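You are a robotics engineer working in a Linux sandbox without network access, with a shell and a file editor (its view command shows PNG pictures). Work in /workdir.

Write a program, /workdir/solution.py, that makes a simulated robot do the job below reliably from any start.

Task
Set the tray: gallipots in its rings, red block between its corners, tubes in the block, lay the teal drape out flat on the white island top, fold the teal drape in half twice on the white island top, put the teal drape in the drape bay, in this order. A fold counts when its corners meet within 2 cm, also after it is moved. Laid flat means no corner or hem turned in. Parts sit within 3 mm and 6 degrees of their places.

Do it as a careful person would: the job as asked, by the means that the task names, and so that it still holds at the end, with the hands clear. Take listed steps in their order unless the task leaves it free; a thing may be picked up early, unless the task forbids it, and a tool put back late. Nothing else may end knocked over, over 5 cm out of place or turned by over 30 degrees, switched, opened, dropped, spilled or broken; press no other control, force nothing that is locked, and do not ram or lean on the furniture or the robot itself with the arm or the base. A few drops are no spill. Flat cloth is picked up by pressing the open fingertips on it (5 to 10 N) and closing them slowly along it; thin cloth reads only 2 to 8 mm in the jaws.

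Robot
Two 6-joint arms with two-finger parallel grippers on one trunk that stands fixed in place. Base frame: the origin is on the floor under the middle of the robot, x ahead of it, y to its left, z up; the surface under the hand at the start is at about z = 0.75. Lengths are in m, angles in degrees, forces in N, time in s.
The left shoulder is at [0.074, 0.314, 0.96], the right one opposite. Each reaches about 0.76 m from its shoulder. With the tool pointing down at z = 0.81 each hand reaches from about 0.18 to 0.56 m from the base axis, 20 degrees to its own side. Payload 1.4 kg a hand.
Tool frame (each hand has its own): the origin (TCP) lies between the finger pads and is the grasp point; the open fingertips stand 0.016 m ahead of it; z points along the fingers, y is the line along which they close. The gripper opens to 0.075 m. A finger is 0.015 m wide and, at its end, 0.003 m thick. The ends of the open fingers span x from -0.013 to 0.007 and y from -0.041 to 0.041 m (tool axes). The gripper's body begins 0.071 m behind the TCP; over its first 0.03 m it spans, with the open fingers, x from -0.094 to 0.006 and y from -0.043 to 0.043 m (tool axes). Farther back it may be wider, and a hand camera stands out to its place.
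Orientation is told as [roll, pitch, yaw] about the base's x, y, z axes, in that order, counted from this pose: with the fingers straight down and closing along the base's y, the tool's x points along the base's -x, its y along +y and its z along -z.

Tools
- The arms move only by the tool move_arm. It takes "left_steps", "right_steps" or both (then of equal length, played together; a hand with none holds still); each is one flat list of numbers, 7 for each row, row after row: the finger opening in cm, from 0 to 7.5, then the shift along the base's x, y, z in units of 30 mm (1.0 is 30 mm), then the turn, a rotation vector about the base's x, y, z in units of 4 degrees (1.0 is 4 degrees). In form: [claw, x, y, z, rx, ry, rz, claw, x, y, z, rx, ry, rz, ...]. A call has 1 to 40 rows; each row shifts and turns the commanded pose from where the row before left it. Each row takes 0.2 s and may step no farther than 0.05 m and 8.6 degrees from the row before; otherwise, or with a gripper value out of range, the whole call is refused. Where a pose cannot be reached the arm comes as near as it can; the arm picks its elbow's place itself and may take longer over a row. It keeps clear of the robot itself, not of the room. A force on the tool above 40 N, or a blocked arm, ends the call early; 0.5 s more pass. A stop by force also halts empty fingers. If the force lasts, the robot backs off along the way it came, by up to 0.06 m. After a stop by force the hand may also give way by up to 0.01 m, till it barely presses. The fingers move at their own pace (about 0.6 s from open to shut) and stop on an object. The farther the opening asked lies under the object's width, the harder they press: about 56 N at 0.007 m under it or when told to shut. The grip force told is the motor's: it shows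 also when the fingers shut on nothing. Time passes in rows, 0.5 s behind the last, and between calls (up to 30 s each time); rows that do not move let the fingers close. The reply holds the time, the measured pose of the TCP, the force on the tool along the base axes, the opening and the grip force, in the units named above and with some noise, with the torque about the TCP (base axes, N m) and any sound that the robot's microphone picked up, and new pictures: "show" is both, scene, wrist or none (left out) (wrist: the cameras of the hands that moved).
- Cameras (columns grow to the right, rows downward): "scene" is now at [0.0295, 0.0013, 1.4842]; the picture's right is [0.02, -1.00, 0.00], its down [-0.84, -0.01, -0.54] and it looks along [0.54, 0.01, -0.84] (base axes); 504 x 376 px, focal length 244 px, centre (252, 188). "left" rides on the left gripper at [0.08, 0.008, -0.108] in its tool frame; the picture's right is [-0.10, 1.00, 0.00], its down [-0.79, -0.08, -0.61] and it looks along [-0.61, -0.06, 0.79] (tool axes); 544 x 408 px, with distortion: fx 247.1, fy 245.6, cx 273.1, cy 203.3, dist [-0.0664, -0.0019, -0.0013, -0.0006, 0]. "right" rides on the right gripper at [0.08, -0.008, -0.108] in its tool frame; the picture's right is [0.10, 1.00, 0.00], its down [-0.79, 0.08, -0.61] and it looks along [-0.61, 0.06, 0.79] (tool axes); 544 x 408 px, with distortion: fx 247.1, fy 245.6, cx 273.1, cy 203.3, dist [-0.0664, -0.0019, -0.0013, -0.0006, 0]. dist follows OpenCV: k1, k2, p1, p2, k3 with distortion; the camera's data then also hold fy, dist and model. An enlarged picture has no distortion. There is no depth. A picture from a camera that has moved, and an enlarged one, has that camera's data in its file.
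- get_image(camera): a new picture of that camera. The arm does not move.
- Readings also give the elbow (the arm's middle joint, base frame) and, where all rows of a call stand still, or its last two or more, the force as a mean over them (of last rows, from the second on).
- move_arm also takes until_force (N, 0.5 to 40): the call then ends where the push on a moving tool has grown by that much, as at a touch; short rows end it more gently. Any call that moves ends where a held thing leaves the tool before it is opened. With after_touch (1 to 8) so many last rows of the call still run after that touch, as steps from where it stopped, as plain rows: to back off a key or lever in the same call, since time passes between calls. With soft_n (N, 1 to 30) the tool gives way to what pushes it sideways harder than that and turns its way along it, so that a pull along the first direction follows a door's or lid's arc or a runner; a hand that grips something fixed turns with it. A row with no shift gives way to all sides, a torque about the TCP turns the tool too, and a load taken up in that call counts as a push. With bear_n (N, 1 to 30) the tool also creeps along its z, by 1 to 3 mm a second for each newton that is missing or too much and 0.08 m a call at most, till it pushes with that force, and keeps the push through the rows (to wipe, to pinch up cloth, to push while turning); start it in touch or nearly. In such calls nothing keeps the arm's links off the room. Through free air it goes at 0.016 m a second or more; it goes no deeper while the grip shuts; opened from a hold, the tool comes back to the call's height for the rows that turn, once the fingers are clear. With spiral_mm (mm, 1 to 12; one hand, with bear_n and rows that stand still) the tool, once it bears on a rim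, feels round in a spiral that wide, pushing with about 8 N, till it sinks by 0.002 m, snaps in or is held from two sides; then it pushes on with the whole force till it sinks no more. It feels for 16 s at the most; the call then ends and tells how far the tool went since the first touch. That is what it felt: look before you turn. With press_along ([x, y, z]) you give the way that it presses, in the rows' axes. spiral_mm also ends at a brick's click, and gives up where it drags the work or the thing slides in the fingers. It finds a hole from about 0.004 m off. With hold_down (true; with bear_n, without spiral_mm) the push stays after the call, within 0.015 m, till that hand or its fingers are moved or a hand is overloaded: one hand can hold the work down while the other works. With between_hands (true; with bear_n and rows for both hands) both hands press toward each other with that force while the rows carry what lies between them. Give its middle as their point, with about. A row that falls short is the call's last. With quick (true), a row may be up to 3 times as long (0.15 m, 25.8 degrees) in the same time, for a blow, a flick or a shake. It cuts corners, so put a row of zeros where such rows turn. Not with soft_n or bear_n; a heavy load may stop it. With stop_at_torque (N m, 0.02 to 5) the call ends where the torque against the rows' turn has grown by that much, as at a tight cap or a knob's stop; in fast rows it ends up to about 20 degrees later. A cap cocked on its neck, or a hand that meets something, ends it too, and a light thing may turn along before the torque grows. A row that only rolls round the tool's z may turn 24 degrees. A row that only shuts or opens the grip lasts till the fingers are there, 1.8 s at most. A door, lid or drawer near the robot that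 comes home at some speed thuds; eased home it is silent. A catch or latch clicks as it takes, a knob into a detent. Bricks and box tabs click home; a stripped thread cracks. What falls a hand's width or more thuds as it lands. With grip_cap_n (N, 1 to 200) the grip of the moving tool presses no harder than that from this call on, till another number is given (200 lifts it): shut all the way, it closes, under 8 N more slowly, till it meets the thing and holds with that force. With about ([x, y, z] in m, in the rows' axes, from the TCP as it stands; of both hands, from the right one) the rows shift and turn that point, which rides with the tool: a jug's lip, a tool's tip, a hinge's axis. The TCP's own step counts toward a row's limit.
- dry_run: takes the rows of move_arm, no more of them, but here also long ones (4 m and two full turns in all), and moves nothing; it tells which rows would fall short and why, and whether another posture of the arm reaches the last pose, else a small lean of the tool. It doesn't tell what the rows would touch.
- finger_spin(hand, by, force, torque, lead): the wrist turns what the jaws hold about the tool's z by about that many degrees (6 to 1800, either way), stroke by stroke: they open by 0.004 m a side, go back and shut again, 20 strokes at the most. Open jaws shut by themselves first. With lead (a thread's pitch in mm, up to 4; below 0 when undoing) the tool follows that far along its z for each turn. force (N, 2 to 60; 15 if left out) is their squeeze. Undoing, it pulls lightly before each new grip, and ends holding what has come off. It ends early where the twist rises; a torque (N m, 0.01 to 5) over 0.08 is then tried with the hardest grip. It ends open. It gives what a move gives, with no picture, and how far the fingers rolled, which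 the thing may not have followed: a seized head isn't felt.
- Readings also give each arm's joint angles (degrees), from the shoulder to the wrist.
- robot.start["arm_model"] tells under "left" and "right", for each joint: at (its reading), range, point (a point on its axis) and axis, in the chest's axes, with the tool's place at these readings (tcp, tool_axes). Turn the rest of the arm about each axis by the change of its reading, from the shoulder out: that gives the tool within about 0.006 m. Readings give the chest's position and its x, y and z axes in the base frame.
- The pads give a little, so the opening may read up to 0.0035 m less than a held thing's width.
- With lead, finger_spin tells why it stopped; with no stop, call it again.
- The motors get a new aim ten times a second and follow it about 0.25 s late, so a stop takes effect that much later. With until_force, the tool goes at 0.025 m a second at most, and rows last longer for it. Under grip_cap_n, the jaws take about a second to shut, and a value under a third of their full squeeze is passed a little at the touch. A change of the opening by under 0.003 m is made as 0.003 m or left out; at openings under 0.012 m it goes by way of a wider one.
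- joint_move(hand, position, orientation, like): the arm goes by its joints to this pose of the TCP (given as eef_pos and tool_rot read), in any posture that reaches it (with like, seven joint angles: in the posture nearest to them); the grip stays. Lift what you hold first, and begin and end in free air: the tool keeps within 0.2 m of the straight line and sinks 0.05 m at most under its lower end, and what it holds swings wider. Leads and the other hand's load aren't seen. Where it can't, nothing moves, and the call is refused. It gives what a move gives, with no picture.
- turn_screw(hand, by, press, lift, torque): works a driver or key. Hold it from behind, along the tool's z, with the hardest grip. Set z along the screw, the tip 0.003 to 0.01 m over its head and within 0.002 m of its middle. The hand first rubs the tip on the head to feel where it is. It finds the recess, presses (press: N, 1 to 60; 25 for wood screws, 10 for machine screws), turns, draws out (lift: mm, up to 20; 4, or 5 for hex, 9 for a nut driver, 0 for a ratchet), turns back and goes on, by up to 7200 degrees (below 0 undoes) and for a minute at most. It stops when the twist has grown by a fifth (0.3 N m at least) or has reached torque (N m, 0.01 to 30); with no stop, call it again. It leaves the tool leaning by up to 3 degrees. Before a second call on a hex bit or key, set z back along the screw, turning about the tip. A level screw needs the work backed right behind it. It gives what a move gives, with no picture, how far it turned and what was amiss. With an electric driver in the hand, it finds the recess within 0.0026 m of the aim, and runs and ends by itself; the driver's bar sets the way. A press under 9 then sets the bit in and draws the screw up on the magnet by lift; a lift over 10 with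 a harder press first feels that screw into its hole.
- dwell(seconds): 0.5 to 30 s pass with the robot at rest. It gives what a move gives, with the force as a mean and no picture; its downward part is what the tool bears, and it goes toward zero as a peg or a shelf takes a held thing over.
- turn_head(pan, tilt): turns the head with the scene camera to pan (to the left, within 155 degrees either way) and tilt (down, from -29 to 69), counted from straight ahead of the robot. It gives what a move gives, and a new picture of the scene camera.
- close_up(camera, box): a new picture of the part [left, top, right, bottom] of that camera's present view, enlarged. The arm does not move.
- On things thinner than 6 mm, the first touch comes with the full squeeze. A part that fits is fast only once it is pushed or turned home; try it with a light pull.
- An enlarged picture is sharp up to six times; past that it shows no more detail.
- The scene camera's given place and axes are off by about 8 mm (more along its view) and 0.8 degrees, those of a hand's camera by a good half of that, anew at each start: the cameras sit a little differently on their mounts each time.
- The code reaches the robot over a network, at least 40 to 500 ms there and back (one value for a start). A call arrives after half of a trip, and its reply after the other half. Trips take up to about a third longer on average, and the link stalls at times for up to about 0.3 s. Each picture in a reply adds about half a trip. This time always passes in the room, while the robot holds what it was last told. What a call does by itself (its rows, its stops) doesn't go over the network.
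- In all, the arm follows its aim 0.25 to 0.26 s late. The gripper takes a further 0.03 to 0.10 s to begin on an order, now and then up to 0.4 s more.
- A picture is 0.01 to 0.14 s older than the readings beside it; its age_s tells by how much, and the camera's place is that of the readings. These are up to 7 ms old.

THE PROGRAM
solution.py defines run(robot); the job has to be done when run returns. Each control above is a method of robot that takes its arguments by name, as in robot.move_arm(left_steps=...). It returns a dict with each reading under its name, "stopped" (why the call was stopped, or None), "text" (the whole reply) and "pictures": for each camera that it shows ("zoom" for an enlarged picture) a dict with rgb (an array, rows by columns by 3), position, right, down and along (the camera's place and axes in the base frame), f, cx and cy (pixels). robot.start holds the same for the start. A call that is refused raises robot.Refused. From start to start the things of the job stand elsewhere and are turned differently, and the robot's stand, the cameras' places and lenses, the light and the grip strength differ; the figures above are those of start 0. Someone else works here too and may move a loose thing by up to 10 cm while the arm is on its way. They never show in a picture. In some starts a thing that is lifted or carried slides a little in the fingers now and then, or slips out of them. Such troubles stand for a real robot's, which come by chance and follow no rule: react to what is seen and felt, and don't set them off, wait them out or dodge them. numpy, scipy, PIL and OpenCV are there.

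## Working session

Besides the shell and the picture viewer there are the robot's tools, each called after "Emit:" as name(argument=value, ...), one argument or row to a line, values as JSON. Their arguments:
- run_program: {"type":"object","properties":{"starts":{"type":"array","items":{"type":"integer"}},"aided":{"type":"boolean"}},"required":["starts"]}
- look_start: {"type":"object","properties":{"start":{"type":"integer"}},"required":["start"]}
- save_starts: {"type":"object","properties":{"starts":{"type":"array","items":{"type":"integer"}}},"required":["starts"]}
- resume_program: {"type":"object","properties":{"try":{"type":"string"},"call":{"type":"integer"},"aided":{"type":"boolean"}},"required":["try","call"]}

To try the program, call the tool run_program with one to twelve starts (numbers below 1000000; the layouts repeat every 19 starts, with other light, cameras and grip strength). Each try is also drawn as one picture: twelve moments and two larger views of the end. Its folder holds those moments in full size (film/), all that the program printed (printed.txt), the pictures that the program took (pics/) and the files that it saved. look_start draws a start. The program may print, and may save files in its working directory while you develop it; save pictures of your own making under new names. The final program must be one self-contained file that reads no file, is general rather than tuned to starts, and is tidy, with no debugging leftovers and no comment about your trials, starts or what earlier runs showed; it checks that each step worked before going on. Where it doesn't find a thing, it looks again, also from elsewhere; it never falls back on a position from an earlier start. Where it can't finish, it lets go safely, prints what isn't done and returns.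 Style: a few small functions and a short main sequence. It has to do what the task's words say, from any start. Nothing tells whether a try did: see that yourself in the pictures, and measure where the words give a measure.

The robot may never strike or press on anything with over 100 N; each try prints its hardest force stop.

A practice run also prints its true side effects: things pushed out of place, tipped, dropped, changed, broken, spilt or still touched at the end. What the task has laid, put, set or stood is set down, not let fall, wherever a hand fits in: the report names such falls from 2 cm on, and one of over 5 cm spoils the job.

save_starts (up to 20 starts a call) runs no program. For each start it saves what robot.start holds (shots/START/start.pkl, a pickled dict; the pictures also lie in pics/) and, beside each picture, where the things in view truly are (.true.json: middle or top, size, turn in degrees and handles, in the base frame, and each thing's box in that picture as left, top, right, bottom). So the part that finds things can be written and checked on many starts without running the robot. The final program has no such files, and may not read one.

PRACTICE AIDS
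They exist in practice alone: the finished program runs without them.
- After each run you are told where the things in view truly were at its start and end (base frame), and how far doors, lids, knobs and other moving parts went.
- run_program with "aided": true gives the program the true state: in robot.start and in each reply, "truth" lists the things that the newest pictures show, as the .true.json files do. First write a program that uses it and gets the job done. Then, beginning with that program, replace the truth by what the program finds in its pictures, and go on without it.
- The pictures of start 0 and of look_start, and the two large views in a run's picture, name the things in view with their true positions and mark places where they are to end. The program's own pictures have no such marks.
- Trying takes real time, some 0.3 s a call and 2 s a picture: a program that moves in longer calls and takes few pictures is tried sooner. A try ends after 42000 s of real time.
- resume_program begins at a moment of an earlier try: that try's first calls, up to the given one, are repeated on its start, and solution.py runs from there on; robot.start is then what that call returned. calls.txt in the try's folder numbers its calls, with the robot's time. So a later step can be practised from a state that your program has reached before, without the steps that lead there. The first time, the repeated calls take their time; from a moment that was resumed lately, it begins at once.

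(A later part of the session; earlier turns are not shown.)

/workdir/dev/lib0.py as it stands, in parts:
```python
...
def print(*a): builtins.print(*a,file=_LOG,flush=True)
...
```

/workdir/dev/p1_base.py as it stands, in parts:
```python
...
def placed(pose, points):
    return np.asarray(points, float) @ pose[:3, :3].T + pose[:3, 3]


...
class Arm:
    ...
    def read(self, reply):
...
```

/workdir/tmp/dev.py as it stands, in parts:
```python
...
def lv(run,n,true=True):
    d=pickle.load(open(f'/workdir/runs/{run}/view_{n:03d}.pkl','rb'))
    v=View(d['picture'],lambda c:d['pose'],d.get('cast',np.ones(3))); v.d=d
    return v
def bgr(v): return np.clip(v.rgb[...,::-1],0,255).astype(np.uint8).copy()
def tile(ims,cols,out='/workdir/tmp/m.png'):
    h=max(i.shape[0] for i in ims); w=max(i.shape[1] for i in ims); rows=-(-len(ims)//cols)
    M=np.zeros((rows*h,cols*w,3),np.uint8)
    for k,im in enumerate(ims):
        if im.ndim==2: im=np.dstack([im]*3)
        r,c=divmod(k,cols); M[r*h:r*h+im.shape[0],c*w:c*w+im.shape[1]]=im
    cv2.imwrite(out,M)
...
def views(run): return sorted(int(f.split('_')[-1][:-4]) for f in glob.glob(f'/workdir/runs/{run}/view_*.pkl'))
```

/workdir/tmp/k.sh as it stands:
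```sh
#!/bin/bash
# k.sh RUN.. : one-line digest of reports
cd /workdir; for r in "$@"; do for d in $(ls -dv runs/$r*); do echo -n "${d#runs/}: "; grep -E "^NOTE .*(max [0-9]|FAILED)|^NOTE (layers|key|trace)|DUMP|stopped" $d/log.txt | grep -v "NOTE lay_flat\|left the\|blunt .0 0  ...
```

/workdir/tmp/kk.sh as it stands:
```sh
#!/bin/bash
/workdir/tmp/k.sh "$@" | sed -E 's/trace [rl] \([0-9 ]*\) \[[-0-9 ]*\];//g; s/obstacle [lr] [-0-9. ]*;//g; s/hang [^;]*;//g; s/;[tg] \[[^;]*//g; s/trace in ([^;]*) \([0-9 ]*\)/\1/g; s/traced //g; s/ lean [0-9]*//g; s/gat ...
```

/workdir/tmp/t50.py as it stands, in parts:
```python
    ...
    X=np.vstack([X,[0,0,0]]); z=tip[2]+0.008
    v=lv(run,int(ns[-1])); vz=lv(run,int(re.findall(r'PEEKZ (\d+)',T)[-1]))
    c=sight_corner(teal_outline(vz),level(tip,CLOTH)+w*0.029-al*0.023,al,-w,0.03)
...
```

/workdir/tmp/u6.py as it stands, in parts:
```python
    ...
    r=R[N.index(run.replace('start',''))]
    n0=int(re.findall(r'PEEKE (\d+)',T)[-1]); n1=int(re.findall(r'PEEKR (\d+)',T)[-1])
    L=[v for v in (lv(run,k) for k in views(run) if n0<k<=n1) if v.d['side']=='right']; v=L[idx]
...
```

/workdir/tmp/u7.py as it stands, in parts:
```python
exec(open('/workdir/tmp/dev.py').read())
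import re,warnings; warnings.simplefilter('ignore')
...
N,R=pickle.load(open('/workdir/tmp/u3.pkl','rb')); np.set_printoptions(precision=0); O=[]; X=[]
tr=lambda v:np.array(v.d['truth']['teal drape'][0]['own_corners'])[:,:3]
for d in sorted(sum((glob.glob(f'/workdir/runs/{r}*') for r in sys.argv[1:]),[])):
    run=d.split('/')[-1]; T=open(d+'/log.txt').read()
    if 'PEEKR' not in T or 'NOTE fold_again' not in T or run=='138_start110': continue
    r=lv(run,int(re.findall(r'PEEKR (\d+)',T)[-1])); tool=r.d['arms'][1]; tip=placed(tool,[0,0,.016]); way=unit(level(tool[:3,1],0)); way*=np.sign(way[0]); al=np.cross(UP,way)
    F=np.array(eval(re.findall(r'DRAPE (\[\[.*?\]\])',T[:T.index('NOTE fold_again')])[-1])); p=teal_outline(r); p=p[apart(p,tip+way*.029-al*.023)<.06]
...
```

```bash
cd /workdir && cat > tmp/k3.sh <<'E'
#!/bin/bash
/workdir/tmp/kk.sh "$@" | sed -E 's/;[psh] \[[^;]*//g; s/;c \[[^;]*//g; s/bay [^;]*;//; s/;b \[[^;]*//; s/clearance [0-9.]*;//g; s/V 1;//'
E
chmod +x tmp/k3.sh; tmp/k3.sh 144; python3 tmp/u7.py 144
```

```text
144_151: @23;@56;fold_once [-10 2 21,11 13 13] max 23;@93;turned [4 8 21,11 -12 13] max 22;@105;G 24 [ 9. 12.];[171 36 26];hem 4;r 25;[151 53 42];hem 7;l 24;home [27 13];home [4 0];home [6 3];home [2 2];fold_again [6 -3 2,4 -2 3,-1 -2 6] max 8;@219;G 46 [12. 10.];stow [6 0 2,8 7 2,-6 5 5] max 14;@267;
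144_152: @21;@54;fold_once [-16 2 24,4 10 14] max 28;@90;turned [3 13 23,9 -6 14] max 26;@102;G 32 [16. 18.];[166 51 26];hem -3;r 24;[141 39 42];hem 16;l 21;home [7 -2];home [2 0];fold_again [5 0 1,7 -9 1,3 -4 5] max 11;@213;G 42 [16. 16.];stow [4 4 1,3 -7 2,-5 -6 5] max 14;@264;
144_157: @21;@52;lip 488;[-72 -19 24,13 21 13] max 78;fold_once [10 -9 3,13 22 13] max 28;@97;turned [-9 -9 3,15 -15 12] max 24;@109;draw 12;G 36 [ 8. 16.];[163 42 26];hem -3;r 26;[145 50 42];hem 6;l 23;home [-1 -8];home [7 5];home [3 -7];home [4 1];fold_again [5 -4 1,1 -15 0,-1 -19 2] max 19;@226;G 4 [11. 14.];stow [4 -2 2,-3 -14 0,-10 -18 3] max 21;@276;
144_160: @21;@54;fold_once [-5 -3 19,5 6 12] max 19;@90;turned [-2 3 19,6 -5 12] max 19;@102;G 4 [11. 13.];[174 42 26];hem 9;r 25;[147 49 42];hem 23;l 25;home [5 2];home [3 0];fold_again [-1 -6 2,2 -6 3,-5 -6 5] max 9;@210;G 45 [12. 15.];stow [0 -2 2,1 -1 3,-10 -4 5] max 11;@262;
144_161: @21;@52;fold_once [-15 1 19,10 11 11] max 24;@93;turned [3 11 19,9 -9 11] max 22;@105;G 27 [14. 14.];[153 47 26];hem 2;r 25;[143 44 42];hem 9;l 22;home [-3 4];home [-2 -2];fold_again [4 -1 1,14 -4 2,9 3 6] max 14;@220;G 4 [13. 14.];stow [5 2 1,14 -4 1,6 3 6] max 14;@270;
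144_162: @21;@52;fold_once [-3 1 24,14 12 11] max 24;@87;turned [1 2 23,10 -15 11] max 23;@99;G 34 [12. 15.];[167 47 26];hem -14;r 26;[142 41 42];hem 9;l 24;home [-8 -5];home [4 4];home [6 4];home [-6 -3];fold_again [5 -10 1,16 -5 1,8 1 6] max 16;@212;G 46 [12. 14.];FAILED Failed(the drape does not lie within its bay) [(run 1931) (attempt 1919) (stow 1889)];
144_163: @21;@54;lip 196;[-60 -32 31,9 9 11] max 74;fold_once [-12 -14 15,10 8 11] max 23;@98;turned [-14 10 15,8 -10 10] max 22;@110;G 37 [14. 14.];[161 37 26];hem -3;r 25;[144 56 42];hem 8;l 25;home [3 -4];home [1 0];fold_again [-8 -10 2,0 -17 1,-7 -15 5] max 17;@218;G 32 [17. 12.];stow [-8 -8 2,-1 -15 2,-12 -13 5] max 18;@269;
144_164: @21;@50;lip 361;[-60 -23 37,5 10 14] max 74;fold_once [-6 -9 18,6 10 14] max 21;@96;turned [-7 6 19,9 -6 14] max 21;@108;G 28 [ 8. 11.];[169 30 26];hem 2;r 26;[153 54 42];hem 2;l 24;home [12 9];home [3 -1];fold_again [-5 -8 11,9 8 1,2 4 5] max 23;@216;G 68 [11. 13.];stow [-3 -8 2,7 7 3,-5 0 5] max 18;@264;
144_165: @21;@59;fold_once [1 2 16,11 10 13] max 19;@94;turned [3 -3 14,8 -11 13] max 18;@106;draw 13;G 37 [ 6. 13.];[171 52 26];hem -6;r 24;[142 40 42];hem 25;l 24;home [0 -3];fold_again [3 -8 2,5 -7 3,-2 -1 6] max 9;@218;G 31 [10. 12.];stow [3 -4 2,4 -3 3,-7 1 6] max 12;@272;
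144_166: @21;@52;fold_once [-15 -3 19,4 14 15] max 24;@89;turned [-1 10 20,12 -5 15] max 22;@101;G 23 [ 7. 14.];[176 38 26];hem 0;r 27;[159 48 42];hem 6;l 27;home [13 4];home [16 9];home [9 6];home [7 2];fold_again [2 0 2,10 8 2,8 5 4] max 12;@213;G 49 [10. 16.];stow [1 1 1,8 9 2,3 5 5] max 12;@263;
144_167: @21;@60;fold_once [-15 1 18,4 10 15] max 23;@97;turned [2 8 16,8 -5 15] max 18;@109;G 42 [10. 13.];[175 38 26];hem -1;r 25;[154 57 42];hem 5;l 25;home [8 8];home [6 6];home [1 0];fold_again [3 1 1,9 -2 3,5 0 5] max 9;@217;G 44 [12. 15.];stow [2 2 1,9 -1 2,-2 -1 5] max 11;@267;
144_168: @21;@66;fold_once [-7 5 16,8 13 12] max 19;@101;turned [5 6 17,9 -10 12] max 18;@113;G 4 [12. 10.];[164 55 26];hem -13;r 26;[124 35 42];hem 17;l 24;home [-8 -6];home [5 -4];home [1 -5];home [1 -4];fold_again [6 -6 1,-7 -1 3,-9 -16 14] max 23;@225;G 35 [ 9. 10.];stow [7 -1 2,-3 -2 5,-15 -15 22] max 32;@280;
144_163  [-19. -17.] lean 36 w-h [-11.  -9.] b [2. 3.] run [-5. -6.] shut [-1. -2.] tip [33. 18.] later [-7. -4.] push 7
144_157  [-15. -19.] lean 24 w-h [-13.  -8.] b [10.  3.] run [-7. -5.] shut [-4. -4.] tip [34. 21.] later [-3. -5.] push 9
144_168  [ -7. -22.] lean 24 w-h [-18. -13.] b [ 7. -8.] run [-6. -3.] shut [-4. -4.] tip [33. 20.] later [20. -7.] push 11
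144_152  [-9. -5.] lean 24 w-h [-14. -11.] b [ 9. -5.] run [-1. -3.] shut [-6.  0.] tip [36. 19.] later [-4. -2.] push 5
144_160  [-6. -7.] lean 30 w-h [-8. -9.] b [3. 6.] run [-4. -3.] shut [-2. -4.] tip [31. 20.] later [-7. -4.] push 6
144_162  [-8. -3.] lean 24 w-h [-22.   1.] b [  8. -10.] run [-5. -4.] shut [2. 2.] tip [34. 18.] later [3. 2.] push 6
144_165  [-6. -1.] lean 42 w-h [-16. -12.] b [5. 0.] run [-6. -4.] shut [2. 0.] tip [35. 21.] later [3. 9.] push 9
144_151  [-2. -2.] lean 24 w-h [ -7. -11.] b [7. 2.] run [-6. -4.] shut [-4. -3.] tip [30. 20.] later [-2. -4.] push 6
144_167  [-2. -0.] lean 36 w-h [ -4. -12.] b [6. 1.] run [-5. -4.] shut [-2. -1.] tip [32. 21.] later [-5. -3.] push 7
144_161  [-4.  3.] lean 24 w-h [ -5. -12.] b [ 5. -5.] run [-6. -4.] shut [-5. -5.] tip [36. 18.] later [-2.  1.] push 7
144_164  [8. 4.] lean 36 w-h [ -6. -11.] b [1. 8.] run [-6. -3.] shut [-2. -2.] tip [26. 19.] later [-3. -2.] push 4
144_166  [9. 6.] lean 30 w-h [-10.  -6.] b [9. 3.] run [-6. -3.] shut [-1. -1.] tip [33. 20.] later [-2. -1.] push 7
[ -5.   -5.1  29.5 -11.1  -9.4   6.   -0.2  -5.   -3.6  -2.2  -1.9  32.8  19.6  -0.6  -1.6   7.1]
[7.6 8.8 6.2 5.4 3.8 2.9 5.4 1.4 0.9 2.4 2.  2.6 1.2 6.9 4.  1.9]
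[[ 1.   0.8  0.1  0.4 -0.1 -0.1  0.3 -0.2  0.7  0.   0.1 -0.5  0.1  0.   0.1 -0.4]
 [ 0.8  1.   0.2  0.4  0.1 -0.1  0.2  0.1  0.6  0.2  0.4 -0.2 -0.1 -0.4  0.5 -0.6]]
```

```bash
cd /workdir && cat > tmp/u8.py <<'E'
exec(open('/workdir/tmp/dev.py').read())
import re
def log(*a): pass
ims=[]; np.set_printoptions(precision=0)
tr=lambda v:np.array(v.d['truth']['teal drape'][0]['own_corners'])[:,:3]
for d in sorted(sum((glob.glob(f'/workdir/runs/{r}*') for r in sys.argv[1:]),[])):
    run=d.split('/')[-1]; T=open(d+'/log.txt').read()
    n0=int(re.findall(r'PEEKE (\d+)',T)[-1]); n1=int(re.findall(r'PEEKR (\d+)',T)[-1])
    L=[(k,v) for k,v in ((k,lv(run,k)) for k in views(run) if n0<k<=n1) if v.d['side']=='right']
    print(run)
    for k,v in L:
        c=tr(v); tip=placed(v.d['tool'],[0,0,.016]); print('  ',k,'tip-D',(tip-c[3])*1000,'A',(c[0]-c[3])*1000,'B',(c[1]-c[3])*1000,'C',(c[2]-c[3])*1000,'D',c[3]*1000,v.d['width'])
    for k in (L[2][0],L[4][0],n1,n1-1,int(re.findall(r'PEEKZ (\d+)',T)[-1])):
        v=lv(run,k); im=bgr(v)
        im=im[20:260,140:460] if v.d['side'] else cv2.resize(im,(320,240),interpolation=cv2.INTER_AREA)
        im=(255*(im/255.)**0.7).astype(np.uint8); cv2.putText(im,f'{run}#{k}',(3,14),0,.5,(0,0,255)); ims.append(im)
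tile(ims,5)
E
python3 tmp/u8.py 144_start157 144_start168 144_start163 144_start166; grep -E "NOTE key (t|g) " runs/144_start168/log.txt; grep "NOTE key bay" runs/144_*/log.txt
```

```text
144_start157
   184 tip-D [-173.    3.  143.] A [ -8. -10.   3.] B [-168.  -25.  155.] C [-169.  -26.  164.] D [ 460. -256.  751.] 0.0026
   188 tip-D [-118.   22.   98.] A [ -8. -10.   2.] B [-114.   -6.  106.] C [-115.   -9.  115.] D [ 460. -256.  751.] 0.0026
   192 tip-D [-81.  20.  70.] A [ -8. -10.   2.] B [-77.  -8.  77.] C [-78. -10.  86.] D [ 460. -256.  751.] 0.0026
   205 tip-D [-78.  20.  73.] A [ 3. -4. 10.] B [-72.  -8.  86.] C [-68. -11.  95.] D [ 461. -254.  751.] 0.0026
   209 tip-D [-35.  14.  15.] A [ 5. -4.  2.] B [-28. -12.  29.] C [-25. -15.  39.] D [ 463. -254.  751.] 0.0026
   211 tip-D [-35.   9.  15.] A [ 5. -4.  2.] B [-27. -17.  31.] C [-24. -19.  41.] D [ 463. -257.  751.] 0.0026
   213 tip-D [-31.  15.  16.] A [ 5. -4.  2.] B [-24. -10.  30.] C [-21. -13.  40.] D [ 464. -257.  751.] 0.0026
   215 tip-D [-30.   8.  17.] A [ 5. -5.  2.] B [-23. -17.  31.] C [-21. -20.  40.] D [ 465. -257.  751.] 0.0026
   219 tip-D [-30.  10.  18.] A [ 5. -4.  2.] B [-23. -17.  32.] C [-20. -19.  41.] D [ 468. -257.  751.] 0.0026
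144_start163
   180 tip-D [-165.   12.  143.] A [-14.   8.  16.] B [-168.   -6.  169.] C [-170.   -8.  169.] D [ 458. -273.  751.] 0.0025
   184 tip-D [-102.    7.  101.] A [-14.   8.  16.] B [-105.  -11.  125.] C [-107.  -12.  125.] D [ 458. -273.  751.] 0.0025
   188 tip-D [-72.  17.  73.] A [-14.   8.  16.] B [-75.  -1.  96.] C [-76.  -3.  96.] D [ 458. -273.  751.] 0.0025
   201 tip-D [-71.  12.  73.] A [-9. -2. 15.] B [-67.  -6.  98.] C [-68.  -8.  99.] D [ 461. -269.  751.] 0.0025
   205 tip-D [-30.  10.  16.] A [-9. -5. 13.] B [-24. -11.  42.] C [-25. -12.  43.] D [ 463. -269.  751.] 0.0025
   207 tip-D [-28.   6.  18.] A [-8. -3. 14.] B [-24. -12.  45.] C [-25. -14.  46.] D [ 463. -268.  751.] 0.0025
   211 tip-D [-27.   5.  18.] A [-9. -3. 14.] B [-23. -12.  45.] C [-24. -14.  46.] D [ 464. -268.  751.] 0.0025
144_start166
   170 tip-D [-170.   20.  143.] A [ 0. 12. 20.] B [-161.   -8.  162.] C [-163.   -8.  169.] D [ 460. -328.  751.] 0.0027
   174 tip-D [-116.   31.  102.] A [ 0. 12. 20.] B [-107.    1.  117.] C [-109.    0.  124.] D [ 460. -328.  751.] 0.0027
   178 tip-D [-81.  31.  72.] A [-1. 12. 20.] B [-72.   0.  85.] C [-74.  -2.  92.] D [ 461. -328.  751.] 0.0027
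   191 tip-D [-88.  23.  72.] A [ 1.  2. 10.] B [-77.  -7.  93.] C [-77.  -9. 100.] D [ 466. -321.  751.] 0.0027
   195 tip-D [-50.  17.  12.] A [2. 1. 8.] B [-37. -14.  36.] C [-37. -15.  43.] D [ 474. -318.  751.] 0.0027
   197 tip-D [-51.  17.  16.] A [ 1.  2. 10.] B [-36.  -9.  43.] C [-35.  -9.  50.] D [ 484. -316.  751.] 0.0027
   199 tip-D [-44.  20.  19.] A [1. 1. 8.] B [-31.  -6.  46.] C [-31.  -6.  54.] D [ 492. -310.  751.] 0.0027
   201 tip-D [-41.  25.  18.] A [1. 1. 7.] B [-28.  -2.  45.] C [-28.  -1.  52.] D [ 496. -309.  751.] 0.0027
   206 tip-D [-34.  27.  18.] A [1. 1. 6.] B [-22.   1.  45.] C [-22.   1.  52.] D [ 498. -309.  751.] 0.0027
144_start168
   182 tip-D [-160.   12.  144.] A [ 5.  5. 18.] B [-144.  -18.  151.] C [-153.  -10.  162.] D [ 444. -262.  752.] 0.0026
   186 tip-D [-96.  -1. 100.] A [ 5.  5. 18.] B [-78. -27. 107.] C [-88. -20. 118.] D [ 444. -262.  752.] 0.0026
   190 tip-D [-76.  11.  70.] A [ 5.  5. 18.] B [-56. -15.  75.] C [-67.  -9.  86.] D [ 444. -262.  752.] 0.0026
   203 tip-D [-71.  15.  71.] A [ 5. -2. 12.] B [-44.  -2.  71.] C [-56.  -6.  88.] D [ 435. -262.  752.] 0.0026
   207 tip-D [-28.  10.  17.] A [ 5. -1. 14.] B [-4.  8. 19.] C [-12.  -9.  35.] D [ 434. -261.  752.] 0.0026
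   209 tip-D [-42.  10.  20.] A [ 5. -3. 11.] B [-16.  -1.  19.] C [-24. -10.  38.] D [ 435. -262.  752.] 0.0026
   211 tip-D [-39.   8.  18.] A [ 5. -2. 14.] B [-14.   0.  17.] C [-22. -11.  36.] D [ 435. -261.  752.] 0.0026
   213 tip-D [-39.   7.  18.] A [ 5. -2. 14.] B [-14.   0.  17.] C [-21. -11.  36.] D [ 435. -261.  752.] 0.0026
   218 tip-D [-37.   7.  17.] A [ 5. -1. 13.] B [-12.   4.  18.] C [-20. -12.  34.] D [ 434. -261.  752.] 0.0026
runs/144_start151/log.txt:NOTE key bay [-80, -97] [115, 138]
runs/144_start152/log.txt:NOTE key bay [-108, -94] [112, 124]
runs/144_start157/log.txt:NOTE key bay [-90, -103] [118, 123]
runs/144_start160/log.txt:NOTE key bay [-99, -90] [106, 126]
runs/144_start161/log.txt:NOTE key bay [-90, -101] [102, 116]
runs/144_start162/log.txt:NOTE key bay [-79, -88] [122, 145]
runs/144_start163/log.txt:NOTE key bay [-98, -110] [120, 118]
runs/144_start164/log.txt:NOTE key bay [-89, -98] [110, 123]
runs/144_start165/log.txt:NOTE key bay [-91, -93] [105, 127]
runs/144_start166/log.txt:NOTE key bay [-82, -89] [99, 129]
runs/144_start167/log.txt:NOTE key bay [-95, -99] [104, 115]
runs/144_start168/log.txt:NOTE key bay [-121, -125] [110, 116]
```

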